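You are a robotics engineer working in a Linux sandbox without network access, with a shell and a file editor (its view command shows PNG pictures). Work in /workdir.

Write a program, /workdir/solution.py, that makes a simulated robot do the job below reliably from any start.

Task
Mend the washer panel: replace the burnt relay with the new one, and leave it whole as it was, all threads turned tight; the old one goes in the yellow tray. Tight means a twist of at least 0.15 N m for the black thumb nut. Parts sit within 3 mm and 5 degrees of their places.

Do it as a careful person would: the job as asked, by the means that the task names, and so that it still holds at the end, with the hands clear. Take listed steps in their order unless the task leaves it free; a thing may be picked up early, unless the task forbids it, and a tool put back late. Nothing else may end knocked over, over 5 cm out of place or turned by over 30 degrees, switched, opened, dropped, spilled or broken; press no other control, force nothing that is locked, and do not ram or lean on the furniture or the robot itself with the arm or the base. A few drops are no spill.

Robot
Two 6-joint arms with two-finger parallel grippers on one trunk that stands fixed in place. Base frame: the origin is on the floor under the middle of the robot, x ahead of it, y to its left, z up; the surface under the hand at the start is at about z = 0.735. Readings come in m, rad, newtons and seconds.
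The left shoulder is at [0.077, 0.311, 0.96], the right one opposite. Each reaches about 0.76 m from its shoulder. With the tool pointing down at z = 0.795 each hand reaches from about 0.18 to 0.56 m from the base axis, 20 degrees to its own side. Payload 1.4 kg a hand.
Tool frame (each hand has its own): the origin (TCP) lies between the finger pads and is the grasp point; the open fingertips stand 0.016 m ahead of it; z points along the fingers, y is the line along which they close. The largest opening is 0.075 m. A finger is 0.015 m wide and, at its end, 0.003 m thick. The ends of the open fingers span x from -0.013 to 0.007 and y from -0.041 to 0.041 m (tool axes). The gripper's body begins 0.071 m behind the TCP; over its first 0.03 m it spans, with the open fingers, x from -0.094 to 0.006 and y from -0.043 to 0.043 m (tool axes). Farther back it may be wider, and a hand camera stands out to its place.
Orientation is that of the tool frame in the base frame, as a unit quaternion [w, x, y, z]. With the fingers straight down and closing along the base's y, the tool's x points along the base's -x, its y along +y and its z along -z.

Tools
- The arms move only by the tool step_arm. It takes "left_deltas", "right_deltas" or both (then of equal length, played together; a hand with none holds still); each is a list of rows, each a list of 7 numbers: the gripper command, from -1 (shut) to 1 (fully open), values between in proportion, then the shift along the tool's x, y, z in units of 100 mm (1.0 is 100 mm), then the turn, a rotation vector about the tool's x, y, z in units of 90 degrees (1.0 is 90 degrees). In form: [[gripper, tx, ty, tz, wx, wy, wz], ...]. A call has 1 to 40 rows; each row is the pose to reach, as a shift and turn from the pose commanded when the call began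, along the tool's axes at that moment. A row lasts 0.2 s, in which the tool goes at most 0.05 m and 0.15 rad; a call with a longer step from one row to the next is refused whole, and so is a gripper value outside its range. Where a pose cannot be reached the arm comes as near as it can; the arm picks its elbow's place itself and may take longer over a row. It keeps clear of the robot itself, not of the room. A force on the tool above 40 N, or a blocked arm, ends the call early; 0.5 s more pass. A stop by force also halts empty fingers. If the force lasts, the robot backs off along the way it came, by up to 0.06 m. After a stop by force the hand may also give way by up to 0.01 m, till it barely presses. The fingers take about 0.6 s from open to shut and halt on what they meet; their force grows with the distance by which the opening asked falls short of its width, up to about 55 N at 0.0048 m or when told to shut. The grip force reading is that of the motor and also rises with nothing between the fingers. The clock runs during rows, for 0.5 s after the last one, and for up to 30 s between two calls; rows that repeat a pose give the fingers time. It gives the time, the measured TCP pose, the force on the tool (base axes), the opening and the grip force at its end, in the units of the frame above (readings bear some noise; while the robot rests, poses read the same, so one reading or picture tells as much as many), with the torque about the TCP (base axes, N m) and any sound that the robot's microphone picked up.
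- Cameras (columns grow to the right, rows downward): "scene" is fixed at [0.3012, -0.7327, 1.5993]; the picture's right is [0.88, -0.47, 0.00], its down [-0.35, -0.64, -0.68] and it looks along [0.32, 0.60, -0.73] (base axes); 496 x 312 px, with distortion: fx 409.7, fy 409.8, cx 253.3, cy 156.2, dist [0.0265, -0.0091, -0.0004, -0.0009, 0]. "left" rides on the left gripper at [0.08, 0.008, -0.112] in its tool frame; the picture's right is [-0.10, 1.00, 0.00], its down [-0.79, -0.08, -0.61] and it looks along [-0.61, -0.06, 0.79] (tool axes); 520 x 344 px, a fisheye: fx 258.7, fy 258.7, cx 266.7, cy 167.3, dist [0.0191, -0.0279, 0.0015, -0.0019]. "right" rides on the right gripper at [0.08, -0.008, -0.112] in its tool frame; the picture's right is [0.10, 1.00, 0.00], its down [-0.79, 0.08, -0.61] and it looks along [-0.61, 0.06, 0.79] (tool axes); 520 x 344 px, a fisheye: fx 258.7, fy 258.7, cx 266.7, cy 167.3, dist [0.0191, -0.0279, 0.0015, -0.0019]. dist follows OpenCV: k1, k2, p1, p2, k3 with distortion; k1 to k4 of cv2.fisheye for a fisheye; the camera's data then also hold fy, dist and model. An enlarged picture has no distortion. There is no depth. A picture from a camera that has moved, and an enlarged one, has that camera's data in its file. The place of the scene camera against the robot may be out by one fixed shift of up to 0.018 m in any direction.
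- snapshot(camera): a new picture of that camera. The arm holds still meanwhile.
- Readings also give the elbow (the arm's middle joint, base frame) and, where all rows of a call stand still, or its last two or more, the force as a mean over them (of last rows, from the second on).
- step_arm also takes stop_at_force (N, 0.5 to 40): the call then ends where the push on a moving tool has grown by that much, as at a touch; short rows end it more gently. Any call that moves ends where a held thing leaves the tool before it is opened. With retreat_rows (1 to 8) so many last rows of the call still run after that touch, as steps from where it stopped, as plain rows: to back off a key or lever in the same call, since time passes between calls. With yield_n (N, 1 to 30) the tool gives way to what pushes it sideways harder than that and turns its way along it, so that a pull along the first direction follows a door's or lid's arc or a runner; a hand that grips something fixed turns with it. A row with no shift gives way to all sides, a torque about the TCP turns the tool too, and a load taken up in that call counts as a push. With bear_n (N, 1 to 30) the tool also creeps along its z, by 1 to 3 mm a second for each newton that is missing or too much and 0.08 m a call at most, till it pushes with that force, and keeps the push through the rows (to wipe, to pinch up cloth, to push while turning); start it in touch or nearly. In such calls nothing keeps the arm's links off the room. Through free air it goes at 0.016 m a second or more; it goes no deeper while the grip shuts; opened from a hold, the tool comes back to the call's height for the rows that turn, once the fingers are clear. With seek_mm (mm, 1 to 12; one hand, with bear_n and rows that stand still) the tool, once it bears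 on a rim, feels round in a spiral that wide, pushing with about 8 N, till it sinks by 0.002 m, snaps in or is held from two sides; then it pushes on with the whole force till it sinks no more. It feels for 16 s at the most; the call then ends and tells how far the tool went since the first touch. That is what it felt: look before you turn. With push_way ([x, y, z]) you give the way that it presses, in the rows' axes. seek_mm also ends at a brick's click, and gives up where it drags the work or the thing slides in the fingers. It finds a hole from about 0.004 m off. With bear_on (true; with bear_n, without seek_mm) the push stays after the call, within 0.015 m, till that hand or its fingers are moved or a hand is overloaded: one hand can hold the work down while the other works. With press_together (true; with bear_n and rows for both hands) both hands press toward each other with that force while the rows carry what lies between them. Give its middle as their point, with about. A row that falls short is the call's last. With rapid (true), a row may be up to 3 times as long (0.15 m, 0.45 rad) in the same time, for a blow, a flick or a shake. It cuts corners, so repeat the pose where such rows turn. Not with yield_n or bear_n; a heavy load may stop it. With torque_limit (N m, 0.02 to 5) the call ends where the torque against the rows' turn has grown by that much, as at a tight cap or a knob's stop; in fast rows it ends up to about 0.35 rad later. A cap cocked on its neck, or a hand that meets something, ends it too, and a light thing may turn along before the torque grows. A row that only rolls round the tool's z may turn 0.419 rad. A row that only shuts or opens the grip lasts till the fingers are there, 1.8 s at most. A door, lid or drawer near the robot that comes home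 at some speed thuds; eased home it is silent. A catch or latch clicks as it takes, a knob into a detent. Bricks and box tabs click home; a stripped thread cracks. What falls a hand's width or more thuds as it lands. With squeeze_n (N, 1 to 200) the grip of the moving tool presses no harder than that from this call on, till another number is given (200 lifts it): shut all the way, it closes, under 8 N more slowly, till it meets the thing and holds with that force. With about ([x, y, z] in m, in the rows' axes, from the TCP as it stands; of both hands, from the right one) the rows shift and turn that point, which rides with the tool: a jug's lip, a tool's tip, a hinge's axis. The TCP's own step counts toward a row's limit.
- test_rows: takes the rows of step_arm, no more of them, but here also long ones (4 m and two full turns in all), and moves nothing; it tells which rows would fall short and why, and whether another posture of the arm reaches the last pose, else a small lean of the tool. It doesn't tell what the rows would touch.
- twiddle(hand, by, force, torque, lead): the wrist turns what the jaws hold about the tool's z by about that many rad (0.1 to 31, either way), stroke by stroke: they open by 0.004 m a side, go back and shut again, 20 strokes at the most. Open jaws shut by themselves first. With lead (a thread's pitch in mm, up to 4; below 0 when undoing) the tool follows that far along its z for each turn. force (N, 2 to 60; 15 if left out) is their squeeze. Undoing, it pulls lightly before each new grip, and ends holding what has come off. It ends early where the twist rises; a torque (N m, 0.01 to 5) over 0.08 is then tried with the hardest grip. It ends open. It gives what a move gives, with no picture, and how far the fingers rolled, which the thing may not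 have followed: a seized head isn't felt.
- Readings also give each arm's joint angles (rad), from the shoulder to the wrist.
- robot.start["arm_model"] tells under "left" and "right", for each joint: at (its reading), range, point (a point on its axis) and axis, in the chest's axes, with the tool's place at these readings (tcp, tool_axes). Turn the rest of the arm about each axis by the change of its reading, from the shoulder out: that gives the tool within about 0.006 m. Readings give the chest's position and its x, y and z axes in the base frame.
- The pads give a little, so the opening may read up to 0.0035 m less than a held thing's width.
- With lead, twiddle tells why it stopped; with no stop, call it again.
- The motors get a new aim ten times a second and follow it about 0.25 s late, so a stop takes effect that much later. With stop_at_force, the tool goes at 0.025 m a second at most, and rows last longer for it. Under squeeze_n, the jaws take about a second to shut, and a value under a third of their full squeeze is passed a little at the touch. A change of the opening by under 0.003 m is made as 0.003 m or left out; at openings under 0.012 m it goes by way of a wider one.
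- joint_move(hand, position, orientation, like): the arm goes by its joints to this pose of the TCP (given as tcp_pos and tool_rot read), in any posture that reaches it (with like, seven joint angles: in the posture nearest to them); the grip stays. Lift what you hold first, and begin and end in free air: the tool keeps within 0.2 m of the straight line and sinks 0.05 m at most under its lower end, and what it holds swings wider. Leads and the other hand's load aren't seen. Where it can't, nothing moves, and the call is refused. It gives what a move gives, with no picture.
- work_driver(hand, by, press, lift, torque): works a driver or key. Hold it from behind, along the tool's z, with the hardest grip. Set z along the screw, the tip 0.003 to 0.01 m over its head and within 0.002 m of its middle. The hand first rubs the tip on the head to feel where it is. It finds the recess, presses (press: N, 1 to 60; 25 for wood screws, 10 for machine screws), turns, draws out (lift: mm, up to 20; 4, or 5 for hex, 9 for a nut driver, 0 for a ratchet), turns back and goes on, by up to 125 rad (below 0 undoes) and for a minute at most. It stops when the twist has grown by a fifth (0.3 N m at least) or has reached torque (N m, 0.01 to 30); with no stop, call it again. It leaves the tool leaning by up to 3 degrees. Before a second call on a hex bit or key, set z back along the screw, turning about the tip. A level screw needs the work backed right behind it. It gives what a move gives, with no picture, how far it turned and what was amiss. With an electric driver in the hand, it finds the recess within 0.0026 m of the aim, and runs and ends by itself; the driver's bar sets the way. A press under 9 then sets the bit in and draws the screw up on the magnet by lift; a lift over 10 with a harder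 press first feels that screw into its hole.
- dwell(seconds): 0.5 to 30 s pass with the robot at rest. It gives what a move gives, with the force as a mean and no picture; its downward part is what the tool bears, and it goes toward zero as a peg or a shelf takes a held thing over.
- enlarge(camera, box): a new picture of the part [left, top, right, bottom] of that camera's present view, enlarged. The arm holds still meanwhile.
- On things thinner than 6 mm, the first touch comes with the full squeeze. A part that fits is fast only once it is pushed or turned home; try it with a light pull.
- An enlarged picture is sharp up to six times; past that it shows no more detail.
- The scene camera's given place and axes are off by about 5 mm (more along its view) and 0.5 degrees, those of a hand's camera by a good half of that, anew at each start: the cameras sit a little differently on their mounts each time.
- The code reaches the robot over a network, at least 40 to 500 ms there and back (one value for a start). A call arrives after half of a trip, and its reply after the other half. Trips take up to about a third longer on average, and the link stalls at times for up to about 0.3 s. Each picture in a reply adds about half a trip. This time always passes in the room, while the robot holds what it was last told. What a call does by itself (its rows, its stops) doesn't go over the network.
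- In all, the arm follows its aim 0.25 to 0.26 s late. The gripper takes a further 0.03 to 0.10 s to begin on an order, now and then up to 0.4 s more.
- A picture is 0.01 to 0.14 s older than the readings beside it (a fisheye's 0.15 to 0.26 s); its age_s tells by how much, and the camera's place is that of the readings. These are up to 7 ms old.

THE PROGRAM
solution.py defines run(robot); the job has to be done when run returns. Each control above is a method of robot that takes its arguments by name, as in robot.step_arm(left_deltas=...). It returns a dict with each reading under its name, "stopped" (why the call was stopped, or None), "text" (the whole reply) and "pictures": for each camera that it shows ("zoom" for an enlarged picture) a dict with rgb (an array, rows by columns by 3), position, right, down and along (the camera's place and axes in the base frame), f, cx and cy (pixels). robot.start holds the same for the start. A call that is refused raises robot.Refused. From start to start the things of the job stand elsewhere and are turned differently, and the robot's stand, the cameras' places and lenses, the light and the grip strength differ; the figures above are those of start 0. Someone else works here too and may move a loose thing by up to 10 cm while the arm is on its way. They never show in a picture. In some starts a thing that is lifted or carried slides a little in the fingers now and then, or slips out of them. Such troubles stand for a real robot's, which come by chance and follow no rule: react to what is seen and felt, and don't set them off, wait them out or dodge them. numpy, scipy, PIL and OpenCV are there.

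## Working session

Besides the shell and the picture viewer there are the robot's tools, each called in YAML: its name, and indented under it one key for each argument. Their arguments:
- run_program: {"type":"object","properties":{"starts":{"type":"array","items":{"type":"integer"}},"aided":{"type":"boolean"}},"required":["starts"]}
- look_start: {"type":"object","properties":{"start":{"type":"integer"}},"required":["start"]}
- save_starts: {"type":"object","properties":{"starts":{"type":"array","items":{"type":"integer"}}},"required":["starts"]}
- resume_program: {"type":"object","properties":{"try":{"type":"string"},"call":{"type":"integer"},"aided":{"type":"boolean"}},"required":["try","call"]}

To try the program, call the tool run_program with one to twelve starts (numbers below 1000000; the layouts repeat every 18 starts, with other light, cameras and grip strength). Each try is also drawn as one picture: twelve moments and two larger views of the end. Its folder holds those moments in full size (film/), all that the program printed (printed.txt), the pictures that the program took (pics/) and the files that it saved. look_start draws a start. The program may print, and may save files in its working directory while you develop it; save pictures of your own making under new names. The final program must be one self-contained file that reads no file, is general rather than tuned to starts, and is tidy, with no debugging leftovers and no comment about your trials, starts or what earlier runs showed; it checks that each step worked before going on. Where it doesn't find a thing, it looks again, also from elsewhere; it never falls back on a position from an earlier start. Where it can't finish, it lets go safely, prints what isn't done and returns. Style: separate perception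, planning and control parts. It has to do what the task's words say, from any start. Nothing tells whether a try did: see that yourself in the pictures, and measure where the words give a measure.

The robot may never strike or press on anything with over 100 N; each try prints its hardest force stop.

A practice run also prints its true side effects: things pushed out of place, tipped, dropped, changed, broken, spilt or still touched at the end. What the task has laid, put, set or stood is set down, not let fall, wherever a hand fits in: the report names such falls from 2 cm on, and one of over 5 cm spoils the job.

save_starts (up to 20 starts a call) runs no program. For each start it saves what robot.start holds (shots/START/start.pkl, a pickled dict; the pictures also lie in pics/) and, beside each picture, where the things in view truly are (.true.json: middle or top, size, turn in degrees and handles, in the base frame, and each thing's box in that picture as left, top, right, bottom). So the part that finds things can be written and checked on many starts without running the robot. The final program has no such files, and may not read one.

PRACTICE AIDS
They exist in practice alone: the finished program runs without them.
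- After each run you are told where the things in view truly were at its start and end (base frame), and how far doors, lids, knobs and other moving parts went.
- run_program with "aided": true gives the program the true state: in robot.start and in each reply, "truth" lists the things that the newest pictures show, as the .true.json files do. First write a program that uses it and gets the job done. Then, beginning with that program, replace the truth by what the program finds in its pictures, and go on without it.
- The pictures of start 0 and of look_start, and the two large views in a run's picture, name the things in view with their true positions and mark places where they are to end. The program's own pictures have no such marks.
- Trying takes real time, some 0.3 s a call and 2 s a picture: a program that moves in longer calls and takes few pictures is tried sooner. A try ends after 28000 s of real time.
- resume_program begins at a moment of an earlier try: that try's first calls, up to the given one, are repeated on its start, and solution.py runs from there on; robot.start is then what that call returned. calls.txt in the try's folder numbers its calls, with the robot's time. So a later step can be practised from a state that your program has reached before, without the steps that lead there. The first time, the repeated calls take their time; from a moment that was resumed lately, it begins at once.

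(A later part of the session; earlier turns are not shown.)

run_program:
  starts: [216,217,218,220,221,222,224,225,226,227,230,233]
  aided: true

```text
start 216: the program ran to its end; ended at 860 s after 425 calls; force stops 0; side effects: none; picture: runs/044_start216/film.png
truly, at the start (base frame, m): white fascia middle [0.53, -0.015, 0.768], turned -90.0 degrees; new relay middle [0.541, 0.235, 0.758], turned 57.0 degrees; black thumb nut middle [0.53, 0.107, 0.787], turned -90.0 degrees; black thumb nut middle [0.53, -0.137, 0.787], turned -90.0 degrees; programme knob middle [0.53, -0.081, 0.789], turned -90.0 degrees; scrap top [0.569, -0.229, 0.748], turned 34.0 degrees; control panel housing middle [0.53, -0.015, 0.768], turned -90.0 degrees; panel kit board middle [0.53, -0.015, 0.743], turned -90.0 degrees; yellow tray middle [0.569, -0.229, 0.755], turned 34.0 degrees
truly, at the end (base frame, m): amber splash hood middle [0.406, 0.224, 0.746], turned -90.0 degrees; white fascia middle [0.392, -0.018, 0.747], turned -90.0 degrees; new relay middle [0.268, 0.126, 0.743], turned -41.0 degrees; black thumb nut middle [0.404, 0.166, 0.742], turned -83.0 degrees; black thumb nut middle [0.402, -0.26, 0.742], turned -90.0 degrees; programme knob middle [0.403, -0.201, 0.744], turned -90.0 degrees; burnt relay middle [0.573, -0.227, 0.756], turned -90.0 degrees; scrap top [0.57, -0.229, 0.748], turned 34.0 degrees; panel kit board middle [0.531, -0.015, 0.743], turned -90.0 degrees; control panel housing middle [0.531, -0.016, 0.768], turned -90.0 degrees; yellow tray middle [0.57, -0.229, 0.755], turned 34.0 degrees; yellow towel middle [0.559, -0.487, 0.759], its own corners [[0.577, -0.403, 0.738], [0.633, -0.493, 0.74], [0.591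, -0.637, 0.748], [0.582, -0.422, 0.775]], 24% lying open
FAILED step 9 ['the new relay is out of reach', 'the new relay is out of reach', 'the new relay is out of reach', 'the new relay is out of reach', 'the new relay is out of reach']

start 217: the program ran to its end; ended at 1889 s after 849 calls; force stops 0; side effects: none; picture: runs/044_start217/film.png
truly, at the start (base frame, m): white fascia middle [0.53, 0.085, 0.768], turned -90.0 degrees; new relay middle [0.477, 0.386, 0.752], turned -54.0 degrees; black thumb nut middle [0.53, 0.207, 0.787], turned -90.0 degrees; black thumb nut middle [0.53, -0.037, 0.787], turned -90.0 degrees; programme knob middle [0.53, 0.019, 0.789], turned -90.0 degrees; scrap top [0.53, -0.17, 0.748], turned -90.0 degrees; control panel housing middle [0.53, 0.085, 0.768], turned -90.0 degrees; panel kit board middle [0.53, 0.085, 0.743], turned -90.0 degrees; yellow tray middle [0.53, -0.17, 0.755], turned -90.0 degrees; blue t-shirt middle [0.576, 0.567, 0.781], its own corners (two of the hem, then the upper outer ends) [[0.619, 0.665, 0.737], [0.6, 0.633, 0.736], [0.536, 0.664, 0.766], [0.55, 0.663, 0.739]], the middle of its top edge [0.555, 0.508, 0.814], 12% lying open
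truly, at the end (base frame, m): white fascia middle [0.531, 0.083, 0.768], turned -90.0 degrees; new relay middle [0.531, 0.166, 0.763], turned -91.0 degrees; black thumb nut middle [0.531, 0.206, 0.787], turned -90.0 degrees; black thumb nut middle [0.409, -0.156, 0.748], turned 0.0 degrees; programme knob middle [0.404, -0.099, 0.744], turned -90.0 degrees; burnt relay middle [0.537, -0.17, 0.756], turned 90.0 degrees; scrap top [0.531, -0.171, 0.748], turned -90.0 degrees; yellow tray middle [0.531, -0.171, 0.755], turned -90.0 degrees; yellow towel middle [0.559, -0.387, 0.759], its own corners [[0.577, -0.303, 0.738], [0.633, -0.393, 0.74], [0.591, -0.537, 0.748], [0.582, -0.322, 0.775]], 24% lying open; control panel housing middle [0.531, 0.084, 0.768], turned -90.0 degrees; panel kit board middle [0.531, 0.084, 0.743], turned -90.0 degrees; blue t-shirt middle [0.576, 0.567, 0.781], its own corners (two of the hem, then the upper outer ends) [[0.619, 0.665, 0.737], [0.6, 0.633, 0.736], [0.536, 0.664, 0.766], [0.55, 0.663, 0.739]], the middle of its top edge [0.555, 0.508, 0.814], 12% lying open; control panel leaflet middle [0.814, -0.166, 0.868], turned -103.0 degrees
FAILED step 13 ['the right hand has lost what it held', 'the left hand has lost what it held', 'the left hand has lost what it held', 'the right hand has lost what it held', 'the right nut could not be approached', 'the right nut could not be approached', 'the right nut could not be approached', 'the right nut could not be approached']

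start 218: the program ran to its end; ended at 2427 s after 1057 calls; force stops 0; side effects: none; picture: runs/044_start218/film.png
truly, at the start (base frame, m): white fascia middle [0.48, -0.065, 0.768], turned -90.0 degrees; new relay middle [0.441, 0.206, 0.752], turned 112.0 degrees; black thumb nut middle [0.48, 0.057, 0.787], turned -90.0 degrees; black thumb nut middle [0.48, -0.187, 0.787], turned -90.0 degrees; programme knob middle [0.48, -0.131, 0.789], turned -90.0 degrees; scrap top [0.464, -0.276, 0.748], turned 70.0 degrees; yellow tray middle [0.464, -0.276, 0.755], turned 70.0 degrees; control panel housing middle [0.48, -0.065, 0.768], turned -90.0 degrees; panel kit board middle [0.48, -0.065, 0.743], turned -90.0 degrees; blue t-shirt middle [0.526, 0.417, 0.781], its own corners (two of the hem, then the upper outer ends) [[0.569, 0.515, 0.737], [0.55, 0.483, 0.736], [0.486, 0.514, 0.766], [0.5, 0.513, 0.739]], the middle of its top edge [0.505, 0.358, 0.814], 12% lying open; yellow towel middle [0.509, -0.537, 0.759], its own corners [[0.527, -0.453, 0.738], [0.583, -0.543, 0.74], [0.541, -0.687, 0.748], [0.532, -0.472, 0.775]], 24% lying open
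truly, at the end (base frame, m): white fascia middle [0.483, -0.066, 0.768], turned -90.0 degrees; new relay middle [0.482, 0.017, 0.763], turned -90.0 degrees; black thumb nut middle [0.482, 0.057, 0.787], turned -103.0 degrees; black thumb nut middle [0.482, -0.187, 0.787], turned -102.0 degrees; programme knob middle [0.482, -0.131, 0.789], turned -90.0 degrees; burnt relay middle [0.467, -0.277, 0.756], turned 90.0 degrees; scrap top [0.466, -0.276, 0.748], turned 70.0 degrees; yellow tray middle [0.466, -0.276, 0.755], turned 70.0 degrees; blue t-shirt middle [0.526, 0.416, 0.781], its own corners (two of the hem, then the upper outer ends) [[0.569, 0.515, 0.737], [0.55, 0.483, 0.736], [0.486, 0.513, 0.766], [0.5, 0.513, 0.739]], the middle of its top edge [0.504, 0.358, 0.813], 12% lying open; yellow towel middle [0.509, -0.537, 0.759], its own corners [[0.527, -0.453, 0.738], [0.583, -0.543, 0.74], [0.541, -0.687, 0.748], [0.532, -0.472, 0.775]], 24% lying open; control panel housing middle [0.482, -0.065, 0.768], turned -90.0 degrees; panel kit board middle [0.482, -0.065, 0.743], turned -90.0 degrees
DONE step 15 ['the left hand has lost what it held', 'the left hand has lost what it held', 'the left hand has lost what it held', 'the burnt relay lies on another face', 'no place to set the new relay down', 'no place to set the new relay down', 'the hood cannot be stood up', 'the hood does not go into its seat', 'the left hand cannot reach [-0.     0.081  0.057]', 'the right hand has lost what it held']

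start 220: the program ran to its end; ended at 1350 s after 495 calls; force stops 0; side effects: none; picture: runs/044_start220/film.png
truly, at the start (base frame, m): white fascia middle [0.48, 0.085, 0.768], turned -90.0 degrees; new relay middle [0.404, 0.365, 0.752], turned -145.0 degrees; black thumb nut middle [0.48, 0.207, 0.787], turned -90.0 degrees; black thumb nut middle [0.48, -0.037, 0.787], turned -90.0 degrees; programme knob middle [0.48, 0.019, 0.789], turned -90.0 degrees; scrap top [0.48, -0.17, 0.748], turned -90.0 degrees; yellow tray middle [0.48, -0.17, 0.755], turned -90.0 degrees; control panel housing middle [0.48, 0.085, 0.768], turned -90.0 degrees; panel kit board middle [0.48, 0.085, 0.743], turned -90.0 degrees; blue t-shirt middle [0.526, 0.567, 0.781], its own corners (two of the hem, then the upper outer ends) [[0.569, 0.665, 0.737], [0.55, 0.633, 0.736], [0.486, 0.664, 0.766], [0.5, 0.663, 0.739]], the middle of its top edge [0.505, 0.508, 0.814], 12% lying open
truly, at the end (base frame, m): white fascia middle [0.482, 0.085, 0.768], turned -90.0 degrees; new relay middle [0.481, 0.167, 0.763], turned -90.0 degrees; black thumb nut middle [0.482, 0.207, 0.787], turned -104.0 degrees; black thumb nut middle [0.48, -0.037, 0.787], turned -101.0 degrees; programme knob middle [0.481, 0.019, 0.789], turned -90.0 degrees; burnt relay middle [0.479, -0.17, 0.756], turned -90.0 degrees; scrap top [0.481, -0.17, 0.748], turned -90.0 degrees; yellow towel middle [0.509, -0.387, 0.759], its own corners [[0.527, -0.303, 0.738], [0.583, -0.393, 0.74], [0.541, -0.537, 0.748], [0.532, -0.322, 0.775]], 24% lying open; yellow tray middle [0.481, -0.17, 0.755], turned -90.0 degrees; blue t-shirt middle [0.526, 0.567, 0.781], its own corners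 (two of the hem, then the upper outer ends) [[0.569, 0.665, 0.737], [0.55, 0.633, 0.736], [0.486, 0.664, 0.766], [0.5, 0.663, 0.739]], the middle of its top edge [0.505, 0.508, 0.814], 12% lying open; control panel housing middle [0.481, 0.085, 0.768], turned -90.0 degrees; panel kit board middle [0.481, 0.085, 0.743], turned -90.0 degrees; insulating tape middle [0.6, -0.64, 0.969], turned 0.0 degrees
DONE step 15 []

start 221: the program ran to its end; ended at 1397 s after 693 calls; force stops 0; side effects: none; picture: runs/044_start221/film.png
truly, at the start (base frame, m): white fascia middle [0.53, -0.065, 0.768], turned -90.0 degrees; new relay middle [0.484, 0.254, 0.752], turned -125.0 degrees; black thumb nut middle [0.53, 0.057, 0.787], turned -90.0 degrees; black thumb nut middle [0.53, -0.187, 0.787], turned -90.0 degrees; programme knob middle [0.53, -0.131, 0.789], turned -90.0 degrees; scrap top [0.53, -0.32, 0.748], turned -90.0 degrees; yellow tray middle [0.53, -0.32, 0.755], turned -90.0 degrees; control panel housing middle [0.53, -0.065, 0.768], turned -90.0 degrees; panel kit board middle [0.53, -0.065, 0.743], turned -90.0 degrees
truly, at the end (base frame, m): amber splash hood middle [0.404, 0.174, 0.746], turned -90.0 degrees; white fascia middle [0.386, -0.07, 0.747], turned -90.0 degrees; new relay middle [0.485, 0.253, 0.752], turned -125.0 degrees; black thumb nut middle [0.404, 0.116, 0.742], turned -65.0 degrees; black thumb nut middle [0.4, -0.311, 0.742], turned -86.0 degrees; programme knob middle [0.399, -0.252, 0.744], turned -90.0 degrees; burnt relay middle [0.467, -0.077, 0.752], turned -90.0 degrees; scrap top [0.471, -0.138, 0.753], turned -90.0 degrees; yellow tray middle [0.469, -0.138, 0.76], turned -90.0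 degrees; control panel housing middle [0.531, -0.066, 0.768], turned -90.0 degrees; panel kit board middle [0.53, -0.066, 0.743], turned -90.0 degrees; blue t-shirt middle [0.576, 0.417, 0.781], its own corners (two of the hem, then the upper outer ends) [[0.619, 0.515, 0.737], [0.6, 0.483, 0.736], [0.536, 0.514, 0.766], [0.55, 0.513, 0.739]], the middle of its top edge [0.555, 0.358, 0.814], 12% lying open
FAILED step 8 ['the right hand has lost what it held', 'the tray was not found', 'no place to set the burnt relay down', 'the tray was not found', 'the tray was not found', 'the tray was not found']

start 222: the program ran to its end; ended at 1799 s after 769 calls; force stops 0; side effects: cp nut0 on the floor; picture: runs/044_start222/film.png
truly, at the start (base frame, m): white fascia middle [0.48, -0.065, 0.768], turned -90.0 degrees; new relay middle [0.495, 0.252, 0.752], turned 178.0 degrees; black thumb nut middle [0.48, 0.057, 0.787], turned -90.0 degrees; black thumb nut middle [0.48, -0.187, 0.787], turned -90.0 degrees; programme knob middle [0.48, -0.131, 0.789], turned -90.0 degrees; scrap top [0.48, -0.32, 0.748], turned -90.0 degrees; blue t-shirt middle [0.526, 0.417, 0.781], its own corners (two of the hem, then the upper outer ends) [[0.569, 0.515, 0.737], [0.55, 0.483, 0.736], [0.486, 0.514, 0.766], [0.5, 0.513, 0.739]], the middle of its top edge [0.505, 0.358, 0.814], 12% lying open; yellow towel middle [0.509, -0.537, 0.759], its own corners [[0.527, -0.453, 0.738], [0.583, -0.543, 0.74], [0.541, -0.687, 0.748], [0.532, -0.472, 0.775]], 24% lying open; yellow tray middle [0.48, -0.32, 0.755], turned -90.0 degrees
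truly, at the end (base frame, m): white fascia middle [0.48, -0.067, 0.768], turned -90.0 degrees; new relay middle [0.495, 0.252, 0.752], turned 178.0 degrees; black thumb nut middle [-0.158, 0.326, 0.013], turned 167.0 degrees; black thumb nut middle [0.351, -0.309, 0.742], turned -89.0 degrees; programme knob middle [0.35, -0.25, 0.744], turned -90.0 degrees; scrap top [0.48, -0.32, 0.748], turned -90.0 degrees; blue t-shirt middle [0.526, 0.417, 0.781], its own corners (two of the hem, then the upper outer ends) [[0.569, 0.515, 0.737], [0.55, 0.483, 0.736], [0.486, 0.514, 0.766], [0.5, 0.513, 0.739]], the middle of its top edge [0.505, 0.358, 0.814], 12% lying open; control panel housing middle [0.481, -0.066, 0.768], turned -90.0 degrees; panel kit board middle [0.48, -0.065, 0.743], turned -90.0 degrees
FAILED step 4 ['the right hand has lost what it held', 'the left hand has lost what it held', 'the left nut was not found', 'the left nut was not found', 'the left nut was not found', 'the left nut was not found', 'the left nut was not found']

start 224: the program ran to its end; ended at 1174 s after 417 calls; force stops 0; side effects: none; picture: runs/044_start224/film.png
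truly, at the start (base frame, m): white fascia middle [0.48, 0.035, 0.768], turned -90.0 degrees; new relay middle [0.475, 0.36, 0.752], turned -125.0 degrees; black thumb nut middle [0.48, 0.157, 0.787], turned -90.0 degrees; black thumb nut middle [0.48, -0.087, 0.787], turned -90.0 degrees; programme knob middle [0.48, -0.031, 0.789], turned -90.0 degrees; scrap top [0.501, -0.181, 0.748], turned 95.0 degrees; yellow tray middle [0.501, -0.181, 0.755], turned 95.0 degrees; control panel housing middle [0.48, 0.035, 0.768], turned -90.0 degrees; panel kit board middle [0.48, 0.035, 0.743], turned -90.0 degrees; blue t-shirt middle [0.526, 0.517, 0.781], its own corners (two of the hem, then the upper outer ends) [[0.569, 0.615, 0.737], [0.55, 0.583, 0.736], [0.486, 0.614, 0.766], [0.5, 0.613, 0.739]], the middle of its top edge [0.505, 0.458, 0.814], 12% lying open; yellow towel middle [0.509, -0.437, 0.759], its own corners [[0.527, -0.353, 0.738], [0.583, -0.443, 0.74], [0.541, -0.587, 0.748], [0.532, -0.372, 0.775]], 24% lying open
truly, at the end (base frame, m): amber splash hood middle [0.355, 0.274, 0.746], turned -90.0 degrees; white fascia middle [0.341, 0.037, 0.747], turned -90.0 degrees; new relay middle [0.448, 0.241, 0.756], turned 51.0 degrees; black thumb nut middle [0.352, 0.219, 0.742], turned -88.0 degrees; black thumb nut middle [0.352, -0.21, 0.742], turned -93.0 degrees; programme knob middle [0.35, -0.149, 0.744], turned -90.0 degrees; burnt relay middle [0.505, -0.181, 0.756], turned -90.0 degrees; scrap top [0.503, -0.181, 0.748], turned 95.0 degrees; control panel housing middle [0.482, 0.035, 0.768], turned -90.0 degrees; panel kit board middle [0.481, 0.035, 0.743], turned -90.0 degrees; yellow towel middle [0.509, -0.437, 0.759], its own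 corners [[0.527, -0.353, 0.738], [0.583, -0.443, 0.74], [0.541, -0.587, 0.748], [0.532, -0.372, 0.775]], 24% lying open; yellow tray middle [0.503, -0.181, 0.755], turned 95.0 degrees; blue t-shirt middle [0.526, 0.517, 0.781], its own corners (two of the hem, then the upper outer ends) [[0.569, 0.615, 0.737], [0.55, 0.583, 0.736], [0.486, 0.614, 0.766], [0.5, 0.613, 0.739]], the middle of its top edge [0.505, 0.458, 0.814], 12% lying open
FAILED step 9 ['the left hand has lost what it held', 'the new relay could not be approached', 'the new relay could not be approached', 'the new relay could not be approached', 'the new relay could not be approached']

start 225: the program ran to its end; ended at 609 s after 229 calls; force stops 0; side effects: cp fascia is still touched; picture: runs/044_start225/film.png
truly, at the start (base frame, m): white fascia middle [0.48, -0.015, 0.768], turned -90.0 degrees; new relay middle [0.43, 0.197, 0.752], turned -21.0 degrees; black thumb nut middle [0.48, 0.107, 0.787], turned -90.0 degrees; black thumb nut middle [0.48, -0.137, 0.787], turned -90.0 degrees; programme knob middle [0.48, -0.081, 0.789], turned -90.0 degrees; scrap top [0.48, -0.27, 0.748], turned -90.0 degrees; control panel housing middle [0.48, -0.015, 0.768], turned -90.0 degrees; yellow tray middle [0.48, -0.27, 0.755], turned -90.0 degrees; panel kit board middle [0.48, -0.015, 0.743], turned -90.0 degrees; blue t-shirt middle [0.526, 0.467, 0.781], its own corners (two of the hem, then the upper outer ends) [[0.569, 0.565, 0.737], [0.55, 0.533, 0.736], [0.486, 0.564, 0.766], [0.5, 0.563, 0.739]], the middle of its top edge [0.505, 0.408, 0.814], 12% lying open
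truly, at the end (base frame, m): amber splash hood middle [0.481, 0.067, 0.763], turned -89.0 degrees; white fascia middle [0.304, -0.019, 0.747], turned -89.0 degrees; new relay middle [0.43, 0.197, 0.752], turned -21.0 degrees; black thumb nut middle [0.353, 0.166, 0.742], turned -38.0 degrees; black thumb nut middle [0.354, -0.258, 0.742], turned -108.0 degrees; programme knob middle [0.352, -0.201, 0.744], turned -90.0 degrees; scrap top [0.481, -0.27, 0.748], turned -90.0 degrees; control panel housing middle [0.481, -0.015, 0.768], turned -90.0 degrees; panel kit board middle [0.48, -0.015, 0.743], turned -90.0 degrees; blue t-shirt middle [0.526, 0.467, 0.781], its own corners (two of the hem, then the upper outer ends) [[0.569, 0.565, 0.737], [0.55, 0.533, 0.736], [0.486, 0.564, 0.766], [0.5, 0.563, 0.739]], the middle of its top edge [0.505, 0.408, 0.814], 12% lying open; yellow tray middle [0.481, -0.27, 0.755], turned -90.0 degrees
FAILED step 5 ['the right hand has lost what it held', 'the right nut lies on another face', 'the left hand has lost what it held', 'no place to set the fascia down', 'no place to set the fascia down', 'no place to set the fascia down', 'no place to set the fascia down']

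start 226: the program ran to its end; ended at 1407 s after 599 calls; force stops 0; side effects: none; picture: runs/044_start226/film.png
truly, at the start (base frame, m): white fascia middle [0.53, 0.085, 0.768], turned -90.0 degrees; new relay middle [0.48, 0.356, 0.752], turned 45.0 degrees; black thumb nut middle [0.53, 0.207, 0.787], turned -90.0 degrees; black thumb nut middle [0.53, -0.037, 0.787], turned -90.0 degrees; programme knob middle [0.53, 0.019, 0.789], turned -90.0 degrees; scrap top [0.526, -0.127, 0.748], turned -71.0 degrees; yellow tray middle [0.526, -0.127, 0.755], turned -71.0 degrees; control panel housing middle [0.53, 0.085, 0.768], turned -90.0 degrees; panel kit board middle [0.53, 0.085, 0.743], turned -90.0 degrees; blue t-shirt middle [0.576, 0.567, 0.781], its own corners (two of the hem, then the upper outer ends) [[0.619, 0.665, 0.737], [0.6, 0.633, 0.736], [0.536, 0.664, 0.766], [0.55, 0.663, 0.739]], the middle of its top edge [0.555, 0.508, 0.814], 12% lying open
truly, at the end (base frame, m): white fascia middle [0.531, 0.083, 0.768], turned -90.0 degrees; black thumb nut middle [0.531, 0.206, 0.787], turned -108.0 degrees; black thumb nut middle [0.529, -0.038, 0.787], turned -67.0 degrees; programme knob middle [0.529, 0.018, 0.789], turned -88.0 degrees; burnt relay middle [0.531, -0.126, 0.756], turned -90.0 degrees; scrap top [0.525, -0.128, 0.748], turned -71.0 degrees; yellow towel middle [0.559, -0.387, 0.759], its own corners [[0.577, -0.303, 0.738], [0.633, -0.393, 0.74], [0.591, -0.537, 0.748], [0.582, -0.322, 0.775]], 24% lying open; yellow tray middle [0.525, -0.128, 0.755], turned -71.0 degrees; control panel housing middle [0.53, 0.084, 0.768], turned -90.0 degrees; panel kit board middle [0.53, 0.084, 0.743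], turned -90.0 degrees; blue t-shirt middle [0.576, 0.567, 0.781], its own corners (two of the hem, then the upper outer ends) [[0.619, 0.665, 0.737], [0.6, 0.633, 0.736], [0.536, 0.664, 0.766], [0.55, 0.663, 0.739]], the middle of its top edge [0.555, 0.508, 0.814], 12% lying open
DONE step 15 ['the right hand has lost what it held', 'the right hand has lost what it held', 'the left hand has lost what it held']

start 227: the program ran to its end; ended at 1926 s after 823 calls; force stops 0; side effects: cp hood on the floor; cp housing was pushed out of place; cp burnt was dropped, not set down; picture: runs/044_start227/film.png
truly, at the start (base frame, m): white fascia middle [0.53, -0.015, 0.768], turned -90.0 degrees; new relay middle [0.432, 0.278, 0.743], turned -107.0 degrees; black thumb nut middle [0.53, 0.107, 0.787], turned -90.0 degrees; black thumb nut middle [0.53, -0.137, 0.787], turned -90.0 degrees; programme knob middle [0.53, -0.081, 0.789], turned -90.0 degrees; scrap top [0.546, -0.233, 0.748], turned -74.0 degrees; control panel housing middle [0.53, -0.015, 0.768], turned -90.0 degrees; yellow tray middle [0.546, -0.233, 0.755], turned -74.0 degrees; panel kit board middle [0.53, -0.015, 0.743], turned -90.0 degrees
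truly, at the end (base frame, m): amber splash hood middle [0.134, 0.196, 0.011], turned -89.0 degrees; white fascia middle [0.249, -0.1, 0.747], turned -59.0 degrees; new relay middle [0.188, 0.126, 0.054], turned 27.0 degrees; black thumb nut middle [0.112, 0.132, 0.053], turned -48.0 degrees; black thumb nut middle [0.376, -0.276, 0.742], turned -116.0 degrees; programme knob middle [0.342, -0.227, 0.744], turned -112.0 degrees; burnt relay middle [0.482, -0.218, 0.756], turned 103.0 degrees; scrap top [0.479, -0.236, 0.748], turned -43.0 degrees; panel kit board middle [0.354, -0.057, 0.743], turned -59.0 degrees; control panel housing middle [0.39, -0.193, 0.788], turned 15.0 degrees; blue t-shirt middle [0.576, 0.467, 0.781], its own corners (two of the hem, then the upper outer ends) [[0.619, 0.565, 0.737], [0.6, 0.533, 0.736], [0.536, 0.564, 0.766], [0.55, 0.563, 0.739]], the middle of its top edge [0.555, 0.408, 0.814], 12% lying open; yellow tray middle [0.479, -0.236, 0.755], turned -43.0 degrees
GAVE UP step 9 ['the left hand has lost what it held', 'the left hand has lost what it held', 'the left hand has lost what it held', 'the burnt relay lies on another face', 'the burnt relay lies on another face', 'the burnt relay lies on another face', 'the burnt relay lies on another face', 'the right hand has lost what it held', 'the new relay was not found', 'the new relay was not found', 'the new relay was not found', 'the new relay was not found']

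start 230: the program ran to its end; ended at 1425 s after 522 calls; force stops 0; side effects: none; picture: runs/044_start230/film.png
truly, at the start (base frame, m): white fascia middle [0.48, 0.035, 0.768], turned -90.0 degrees; new relay middle [0.503, 0.323, 0.752], turned -29.0 degrees; black thumb nut middle [0.48, 0.157, 0.787], turned -90.0 degrees; black thumb nut middle [0.48, -0.087, 0.787], turned -90.0 degrees; programme knob middle [0.48, -0.031, 0.789], turned -90.0 degrees; scrap top [0.455, -0.177, 0.748], turned 126.0 degrees; yellow tray middle [0.455, -0.177, 0.755], turned 126.0 degrees; control panel housing middle [0.48, 0.035, 0.768], turned -90.0 degrees; panel kit board middle [0.48, 0.035, 0.743], turned -90.0 degrees; blue t-shirt middle [0.526, 0.517, 0.781], its own corners (two of the hem, then the upper outer ends) [[0.569, 0.615, 0.737], [0.55, 0.583, 0.736], [0.486, 0.614, 0.766], [0.5, 0.613, 0.739]], the middle of its top edge [0.505, 0.458, 0.814], 12% lying open; yellow towel middle [0.509, -0.437, 0.759], its own corners [[0.527, -0.353, 0.738], [0.583, -0.443, 0.74], [0.541, -0.587, 0.748], [0.532, -0.372, 0.775]], 24% lying open
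truly, at the end (base frame, m): white fascia middle [0.482, 0.035, 0.768], turned -90.0 degrees; new relay middle [0.481, 0.117, 0.763], turned -91.0 degrees; black thumb nut middle [0.482, 0.157, 0.787], turned -104.0 degrees; black thumb nut middle [0.481, -0.087, 0.787], turned -108.0 degrees; programme knob middle [0.481, -0.031, 0.789], turned -90.0 degrees; burnt relay middle [0.457, -0.177, 0.756], turned -91.0 degrees; scrap top [0.456, -0.177, 0.748], turned 126.0 degrees; yellow towel middle [0.509, -0.437, 0.759], its own corners [[0.527, -0.353, 0.738], [0.583, -0.443, 0.74], [0.541, -0.587, 0.748], [0.532, -0.372, 0.775]], 24% lying open; yellow tray middle [0.456, -0.177, 0.755], turned 126.0 degrees; blue t-shirt middle [0.526, 0.517, 0.781], its own corners (two of the hem, then the upper outer ends) [[0.569, 0.615, 0.737], [0.55, 0.583, 0.736], [0.486, 0.614, 0.766], [0.5, 0.613, 0.739]], the middle of its top edge [0.505, 0.458, 0.814], 12% lying open; control panel housing middle [0.481, 0.035, 0.768], turned -90.0 degrees; panel kit board middle [0.481, 0.035, 0.743], turned -90.0 degrees
DONE step 15 ['the left hand has lost what it held', 'the right hand has lost what it held']

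start 233: the program ran to its end; ended at 1044 s after 355 calls; force stops 0; side effects: none; picture: runs/044_start233/film.png
truly, at the start (base frame, m): white fascia middle [0.48, -0.015, 0.768], turned -90.0 degrees; new relay middle [0.367, 0.245, 0.743], turned 18.0 degrees; black thumb nut middle [0.48, 0.107, 0.787], turned -90.0 degrees; black thumb nut middle [0.48, -0.137, 0.787], turned -90.0 degrees; programme knob middle [0.48, -0.081, 0.789], turned -90.0 degrees; scrap top [0.48, -0.27, 0.748], turned -90.0 degrees; control panel housing middle [0.48, -0.015, 0.768], turned -90.0 degrees; yellow tray middle [0.48, -0.27, 0.755], turned -90.0 degrees; panel kit board middle [0.48, -0.015, 0.743], turned -90.0 degrees; control panel leaflet middle [0.706, -0.248, 0.868], turned -86.0 degrees; blue t-shirt middle [0.526, 0.467, 0.781], its own corners (two of the hem, then the upper outer ends) [[0.569, 0.565, 0.737], [0.55, 0.533, 0.736], [0.486, 0.564, 0.766], [0.5, 0.563, 0.739]], the middle of its top edge [0.505, 0.408, 0.814], 12% lying open
truly, at the end (base frame, m): white fascia middle [0.472, -0.019, 0.781], turned -91.0 degrees; new relay middle [0.294, 0.265, 0.743], turned 2.0 degrees; black thumb nut middle [0.352, 0.168, 0.742], turned -87.0 degrees; black thumb nut middle [0.351, -0.261, 0.742], turned -101.0 degrees; programme knob middle [0.35, -0.202, 0.744], turned -90.0 degrees; scrap top [0.48, -0.27, 0.748], turned -90.0 degrees; control panel housing middle [0.48, -0.016, 0.768], turned -90.0 degrees; panel kit board middle [0.48, -0.015, 0.743], turned -90.0 degrees; blue t-shirt middle [0.526, 0.467, 0.781], its own corners (two of the hem, then the upper outer ends) [[0.569, 0.565, 0.737], [0.55, 0.533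, 0.736], [0.486, 0.564, 0.766], [0.5, 0.563, 0.739]], the middle of its top edge [0.505, 0.408, 0.814], 12% lying open; yellow tray middle [0.48, -0.27, 0.755], turned -90.0 degrees; control panel leaflet middle [0.706, -0.248, 0.868], turned -86.0 degrees
FAILED step 5 ['the right hand has lost what it held', 'the fascia could not be approached', 'the fascia could not be approached', 'the fascia could not be approached', 'the fascia could not be approached']
```

```bash
cd /workdir; ls runs | tail -20; cat runs/044_start216/dev.txt | tail -80; wc -l src/*
```

```text
042_start206
042_start207
042_start208
042_start210
042_start211
042_start212
042_start214
043_start212
044_start216
044_start217
044_start218
044_start220
044_start221
044_start222
044_start224
044_start225
044_start226
044_start227
044_start230
044_start233
 [224] close burnt relay True o 0.0198 [-63.8  -6.9  11.4] ([-62.0, -8.0, 10.0], 0.0, 0)
  [227] look r n=190 s=0.97 [-0.8  0.  -0.1  2.8 -0.9 -1.5] 
     spot tray True (array([  39.8, -214.1,    9. ]), -56) true ([39.0, -214.0, 9.0], 124.0, 0)
 [233] let_go burnt relay  o 0.0357 [  39.3 -214.    12. ] ([42.0, -212.0, 12.0], 0.0, 0)
  [235] look r n=185 s=0.97 [-0.5 -0.3 -0.8  0.6  0.1 -0.2] 
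     spot burnt relay True (array([  41.3, -212.4,   14.1]), 0) true ([42.0, -212.0, 12.0], 0.0, 0)
== checkpoint 9 call 236 t=576.5
###### 9 plug the new relay in
  [240] look l n=391 s=0.93 [-0.2 -1.2 -0.6 -3.7  0.8  3.3] 
     spot new relay True (array([  9.1, 251.1,  16.9]), 147) true ([11.0, 250.0, 14.0], 147.0, 0)
 [243] close new relay True o 0.0198 [  9.  251.   16.9] ([11.0, 250.0, 14.0], 147.0, 0)
 [249] let_go new relay  o 0.0357 [-266.8  142.5    0. ] ([-264.0, 142.0, -0.0], 50.0, 0)
  [252] look l n=0 s=0.00 LOST 
     spot new relay True (array([-269.1,  141.2,   -0.7]), 51) true ([-264.0, 142.0, -0.0], 50.0, 0)
 [256] close new relay True o 0.0201 [-269.8  141.8   -0.7] ([-266.0, 143.0, 0.0], 51.0, 0)
 [261] let_go new relay  o 0.036 [-266.3  140.3    0. ] ([-262.0, 142.0, -0.0], 50.0, 0)
  [264] look l n=0 s=0.00 LOST 
     spot new relay True (array([-265. ,  141.6,    1.2]), 51) true ([-262.0, 142.0, -0.0], 50.0, 0)
 [267] close new relay True o 0.0198 [-264.5  141.2    1.2] ([-262.0, 142.0, 0.0], 50.0, 0)
 [272] let_go new relay  o 0.036 [-266.5  140.7    0. ] ([-263.0, 141.0, -0.0], 50.0, 0)
!!! [272] Trouble: the new relay is out of reach in ['fit', 'bring', 'fetch']
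== checkpoint t1 call 272 t=641.8
  [279] look l n=0 s=0.00 LOST 
     spot new relay True (array([-265.6,  141.2,    1.3]), 50) true ([-263.0, 141.0, -0.0], 50.0, 0)
 [282] close new relay True o 0.0201 [-266.3  141.7    1.3] ([-263.0, 142.0, 0.0], 50.0, 0)
 [287] let_go new relay  o 0.036 [-266.   141.1    0. ] ([-263.0, 141.0, -0.0], 50.0, 0)
  [290] look l n=0 s=0.00 LOST 
     spot new relay True (array([-266.5,  140.7,    1. ]), 50) true ([-263.0, 141.0, -0.0], 50.0, 0)
 [293] close new relay True o 0.0198 [-266.3  140.6    1. ] ([-263.0, 141.0, 0.0], 50.0, 0)
 [298] let_go new relay  o 0.0357 [-265.1  140.1    0. ] ([-262.0, 140.0, -0.0], 50.0, 0)
  [301] look l n=0 s=0.00 LOST 
     spot new relay True (array([-265. ,  140.4,    0.8]), 50) true ([-262.0, 140.0, -0.0], 50.0, 0)
 [304] close new relay True o 0.0198 [-265.6  140.9    0.8] ([-263.0, 141.0, 0.0], 50.0, 0)
 [309] let_go new relay  o 0.0357 [-265.8  140.8    0. ] ([-263.0, 141.0, -0.0], 50.0, 0)
!!! [309] Trouble: the new relay is out of reach in ['fit', 'bring', 'fetch']
== checkpoint t2 call 309 t=694.4
  [316] look l n=0 s=0.00 LOST 
     spot new relay True (array([-265.4,  140.3,    1.4]), 50) true ([-263.0, 141.0, -0.0], 50.0, 0)
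 [319] close new relay True o 0.0198 [-265.2  140.2    1.4] ([-263.0, 140.0, 0.0], 50.0, 0)
 [324] let_go new relay  o 0.0357 [-267.7  141.6    0. ] ([-265.0, 141.0, -0.0], 49.0, 0)
  [327] look l n=0 s=0.00 LOST 
     spot new relay True (array([-268.2,  142.5,    0.9]), 50) true ([-265.0, 141.0, -0.0], 49.0, 0)
 [330] close new relay True o 0.0198 [-268.3  142.5    0.9] ([-266.0, 142.0, 0.0], 50.0, 0)
 [335] let_go new relay  o 0.0357 [-264.9  140.2    0. ] ([-262.0, 140.0, -0.0], 50.0, 0)
  [338] look l n=0 s=0.00 LOST 
     spot new relay True (array([-265.1,  139.5,    1.4]), 51) true ([-262.0, 140.0, -0.0], 50.0, 0)
 [341] close new relay True o 0.0198 [-264.8  139.3    1.4] ([-262.0, 140.0, 0.0], 51.0, 0)
 [346] let_go new relay  o 0.0357 [-265.3  140.7    0. ] ([-263.0, 140.0, -0.0], 50.0, 0)
!!! [346] Trouble: the new relay is out of reach in ['fit', 'bring', 'fetch']
== checkpoint t3 call 346 t=747.7
  [353] look l n=0 s=0.00 LOST 
     spot new relay True (array([-265.3,  140.2,    1.2]), 50) true ([-263.0, 140.0, -0.0], 50.0, 0)
 [356] close new relay True o 0.0198 [-265.5  140.3    1.2] ([-263.0, 140.0, 0.0], 50.0, 0)
 [361] let_go new relay  o 0.0357 [-265.6  140.3    0. ] ([-263.0, 140.0, -0.0], 50.0, 0)
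  [364] look l n=0 s=0.00 LOST 
     spot new relay True (array([-266. ,  139.8,    0.9]), 50) true ([-263.0, 140.0, -0.0], 50.0, 0)
     trim True 1 [-1.3 -0.4 -0.7] -> [-0.7 -0.3 -0.9] [ 2. -1. -6.]
 [368] close new relay True o 0.0198 [-265.7  139.5    0.9] ([-263.0, 140.0, 0.0], 50.0, 0)
 [373] let_go new relay  o 0.0357 [-266.3  140.3    0. ] ([-263.0, 141.0, -0.0], 50.0, 0)
  [376] look l n=0 s=0.00 LOST 
     spot new relay True (array([-266.1,  140.2,    0.9]), 50) true ([-263.0, 141.0, -0.0], 50.0, 0)
 [379] close new relay True o 0.0198 [-265.8  140.     0.9] ([-262.0, 141.0, 0.0], 50.0, 0)
 [384] let_go new relay  o 0.0357 [-265.9  140.9    0. ] ([-263.0, 142.0, -0.0], 49.0, 0)
!!! [384] Trouble: the new relay is out of reach in ['fit', 'bring', 'fetch']
== checkpoint t4 call 384 t=802.0
  [391] look l n=0 s=0.00 LOST 
     spot new relay True (array([-265.4,  140.8,    1.3]), 50) true ([-263.0, 142.0, -0.0], 49.0, 0)
 [394] close new relay True o 0.0198 [-265.6  141.     1.3] ([-263.0, 141.0, 0.0], 49.0, 0)
 [399] let_go new relay  o 0.0357 [-265.1  140.5    0. ] ([-262.0, 141.0, -0.0], 50.0, 0)
  [402] look l n=0 s=0.00 LOST 
     spot new relay True (array([-265.2,  140.7,    0.9]), 50) true ([-262.0, 141.0, -0.0], 50.0, 0)
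 [405] close new relay True o 0.0198 [-265.3  140.8    0.9] ([-263.0, 141.0, -0.0], 50.0, 0)
 [410] let_go new relay  o 0.0357 [-266.1  140.9    0. ] ([-263.0, 141.0, -0.0], 50.0, 0)
  [413] look l n=0 s=0.00 LOST 
     spot new relay True (array([-266.3,  141.2,    0.7]), 50) true ([-263.0, 141.0, -0.0], 50.0, 0)
 [416] close new relay True o 0.0198 [-265.5  140.6    0.7] ([-263.0, 141.0, 0.0], 50.0, 0)
 [421] let_go new relay  o 0.0357 [-265.7  140.8    0. ] ([-263.0, 141.0, -0.0], 49.0, 0)
!!! [421] Trouble: the new relay is out of reach in ['fit', 'bring', 'fetch']
== checkpoint t5 call 421 t=854.9
FAILED
   107 src/a_head.py
   143 src/b_shapes.py
   308 src/c_edges.py
   338 src/d_scene.py
   126 src/e_model.py
   172 src/f_plan.py
   261 src/g_arm.py
   448 src/h_work.py
   247 src/i_job.py
  2150 total
```

```bash
cd /workdir; cat src/i_job.py
```

```text
# ======================================================================================
# The job
# ======================================================================================

TURNS, THREAD = 6, 6 * MM          # of a nut, from tight to free
PARKING = {'right nut': (-0.125, -0.245), 'knob': (-0.125, -0.185), 'fascia': (-0.14, 0), 'burnt relay': (-0.062, -0.01),
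           'left nut': (-0.125, 0.182), 'hood': (-0.125, 0.24), 'new relay': (-0.125, 0.24)}
HOLDS = {'knob': [(6, 16, 45), (6, 28, 45)],              # where the second hand holds the panel down, in mm
         'burnt relay': [(8, -3, 38.7)], 'new relay': [(8, -3, 38.7)]}
ATTEMPTS = 5


class Job:
    def __init__(self, robot):
        self.robot, self.hands = robot, Hands(robot)
        self.scene, self.left, self.right = self.hands.scene, self.hands.left, self.hands.right

    def steps(self):
        scene = self.scene
        return [('find the panel and the parts', self.survey),
                ('stand the new relay on its pins', self.stand_up, scene.new_relay),
                ('pull the knob off', self.remove, scene.knob),
                ('undo the right nut', self.undo, scene.right_nut),
                ('undo the left nut', self.undo, scene.left_nut),
                ('lift the fascia off', self.remove, scene.fascia),
                ('lift the hood off', self.remove, scene.hood),
                ('pull the burnt relay out', self.remove, scene.old_relay),
                ('put the burnt relay in the tray', self.scrap, scene.old_relay),
                ('plug the new relay in', self.fit, scene.new_relay),
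                ('put the hood back', self.fit, scene.hood),
                ('put the fascia back', self.fit, scene.fascia),
                ('do the left nut up', self.fasten, scene.left_nut),
                ('do the right nut up', self.fasten, scene.right_nut),
                ('push the knob on', self.fit, scene.knob),
                ('draw the hands back', self.withdraw)]

    # ---- who takes what, and how

    def arms_for(self, part):
        """The hands that may handle a part, the one on its side of the panel first."""
        y = carry(inverse(self.left.calibration.foot()), self.scene.seat(part)[:3, 3])[1] \
            if part is self.scene.fascia else part.home[1, 3]
        return [self.left, self.right] if y > 0 else [self.right, self.left]

    def yaws_for(self, part):
        """The hand's yaws against a part with which the fingers have room at its seat."""
        def yaws(arm):
            if part is self.scene.fascia:
                return [90 * DEG if arm is self.right else -90 * DEG]
            return [0.0] if part.period else None

        return yaws

    def parking(self, part, yaws=(0,)):
        """Poses at which a part may be set down, in the order of preference. The fascia's room is kept free."""
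        kept = [] if part is self.scene.fascia else placed(FASCIA, upright([*PARKING['fascia'], 0]))
        return free_spots(part, PARKING[part.name], yaws, BOARD + kept + self.scene.solids([part]))

    def fetch(self, arms, part, goals, yaws=None):
        """Take a part with a hand that can bring it to a goal, first moving it to a handier place if need be."""
        def spots():
            return self.parking(part, np.array([0, 25, -25, 50, -50]) * DEG)

        for _ in range(3):
            arm = self.hands.take(arms, part, goals, yaws)
            if arm is not None:
                return arm
            arm = self.hands.take(arms, part, spots)
            if arm is None:
                break
            self.hands.set_down(arm, part, spots())
        raise Trouble(f'the {part.name} is out of reach')

    # ---- the steps

    def survey(self):
        self.hands.survey()
        self.hands.find(self.right, self.scene.tray, np.array([0, -0.255, 0]))
        self.hands.find(self.left, self.scene.new_relay, np.array([-0.03, 0.25, 0]))

    def stand_up(self, part):
        """Tip a part that lies on another face till it stands, first turning it to where a hand can do that."""
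        hands, arms, yaws = self.hands, self.arms_for(part), [np.pi, 0]

        def spots():
            return self.parking(part, np.array([-90, 90, -120, 120, -60, 60]) * DEG)

        def tipped():
            return [spot @ resting(part.solids, rotation([0, -min(angle, part.tip), 0]))
                    for angle in TIPPING for spot in spots()[:30]]

        def handy():
            obstacles, goals, trial = BOARD + self.scene.solids([part]), tipped(), copy.copy(part)
            return [trial.pose for trial.pose in spots()[:30] if plan_grip(arms[0], trial, goals, yaws, obstacles, STEEP_LEANS)]

        for _ in range(6):
            if part.standing:
                return
            arm, goals = hands.take(arms, part, tipped, lambda _: yaws, leans=STEEP_LEANS), tipped
            if arm is None:
                arm, goals = hands.take(arms, part, handy), handy
            if arm is None:
                break
            hands.set_down(arm, part, goals())
            hands.find(arm, part, part.pose[:3, 3])
        raise Trouble(f'the {part.name} cannot be stood up')

    def remove(self, part):
        """Take a part off the panel and stand it on the mat."""
        hands = self.hands
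        holds = [carry(self.scene.housing.pose, np.array(place) * MM) for place in HOLDS.get(part.name, ())]
        yaws = self.yaws_for(part) if part.fitted else None
        arm = hands.take(self.arms_for(part), part, lambda: self.parking(part), yaws, holds)
        if arm is None:
            raise Trouble(f'the {part.name} is out of reach')
        if part.fitted:
            hands.lift_out(arm, part)
        hands.set_down(arm, part, self.parking(part))

    def undo(self, nut):
        """Turn a nut till it is seen to have risen by its thread's length, and take it off."""
        hands, arm, risen = self.hands, self.arms_for(nut)[0], THREAD
        for turns in (TURNS + 1, 4) if nut.fitted else ():
            hands.spin(arm, nut, turns, 45)
            nut.pose = shifted(self.scene.seat(nut), UP * THREAD)
            arm.rise(0.025)
            offset = hands.offset(arm, nut)
            risen = THREAD if offset is None else offset[2]
            if risen > 0.8 * THREAD:
                break
        if risen < 0.6 * THREAD:
            raise Trouble(f'the {nut.name} does not come undone')
        self.remove(nut)

    def scrap(self, relay):
        """Stand the burnt relay in the tray."""
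        hands, scene, tray = self.hands, self.scene, self.scene.tray

        def goals():
            place = carry(tray.pose, UP * 3 * MM)
            return [upright(place, yaw_of(relay.where()) + turn * DEG) for turn in (0, 20, -20, 45, -45)]

        def inside():
            return np.abs(carry(inverse(tray.pose), relay.pose[:3, 3])[:2]).max() < 0.032

        if inside() and hands.sight(self.right, relay) and inside():
            return
        arm = self.fetch([self.right, self.left], relay, goals)
        for _ in range(4):
            before = tray.pose[:3, 3]
            targets = [at_height(goal, 0.05) @ inverse(relay.pose) for goal in goals()]
            hands.travel(arm, next(filter(arm.reaches, targets), targets[0]))
            if not hands.sight(arm, tray):
                hands.find(arm, tray, before)
            elif np.linalg.norm(tray.pose[:3, 3] - before) < 0.015:
                hands.set_down(arm, relay, goals())
                if hands.sight(arm, relay) and inside():
                    return
                break
        raise Trouble('the burnt relay is not in the tray')

    def bring(self, part):
        """Take a part from where it stands and let it down into its seat; the hand that holds it."""
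        self.stand_up(part)
        arm = self.fetch(self.arms_for(part), part, lambda: [self.scene.seat(part)], self.yaws_for(part))
        part.fitted = False
        self.hands.insert(arm, part)
        return arm

    def fit(self, part):
        """Put a part in its place on the panel, and see that it sits there."""
        hands, scene = self.hands, self.scene
        if part.fast:
            self.remove(part)
        arm = self.bring(part)
        if part.name in HOLDS:
            part.fast = hands.push_home(arm, part)
            if not part.fast:
                raise Trouble(f'the {part.name} does not snap in')
        part.fitted = True
        hands.let_go(arm, part, scene.seat(part))
        offset = hands.offset(arm, part)
        if offset is None or abs(offset[2]) > 2.5 * MM or np.linalg.norm(offset[3:5]) > 4 * DEG:
            raise Trouble(f'the {part.name} is not seen in its seat')

    def fasten(self, nut):
        """Set a nut on its stud and turn it till it is down and tight."""
        hands, arm, turns = self.hands, self.arms_for(nut)[0], TURNS + 0.3
        if not nut.fitted:
            holder = self.bring(nut)
            nut.fitted = True
            hands.let_go(holder, nut, shifted(self.scene.seat(nut), UP * THREAD))
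        for _ in range(3):
            hands.spin(arm, nut, -turns, 20)
            tight = hands.tighten(arm, nut)
            nut.pose = self.scene.seat(nut)
            arm.rise(0.025)
            offset = hands.offset(arm, nut)
            if tight and offset is not None and offset[2] < 2.5 * MM:
                return
            if not tight and offset is None:
                hands.seek(arm, nut)
                break
            turns = 2 if offset is None else max(1, TURNS * offset[2] / THREAD)
        raise Trouble(f'the {nut.name} is not tight')

    def withdraw(self):
        for arm in (self.left, self.right):
            self.hands.rest(arm)

    # ---- when a step fails

    def empty_hands(self):
        self.hands.recover()
        for part in self.scene.parts:
            if part.hand:
                part.fitted = False
                self.hands.set_down(part.hand, part, self.parking(part, (0, yaw_of(part.where()))))

    def succeeds(self, action, *arguments):
        try:
            action(*arguments)
        except (Trouble, self.robot.Refused, np.linalg.LinAlgError) as trouble:
            print(f'Trouble: {trouble}')
            return False
        return True

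    def attempt(self, action, *arguments):
        """Try a step a few times, each time from empty hands."""
        for _ in range(ATTEMPTS):
            if self.succeeds(action, *arguments):
                return True
            if not any(self.succeeds(self.empty_hands) for _ in range(3)):
                break
        return False


def run(robot):
    job = Job(robot)
    steps = job.steps()
    for done, (_, *step) in enumerate(steps):
        if not job.attempt(*step):
            job.succeeds(job.hands.give_up)
            job.succeeds(job.withdraw)
            print('Not done: ' + '; '.join(name for name, *_ in steps[done:]) + '.')
            return
    print('The panel is mended.')
```

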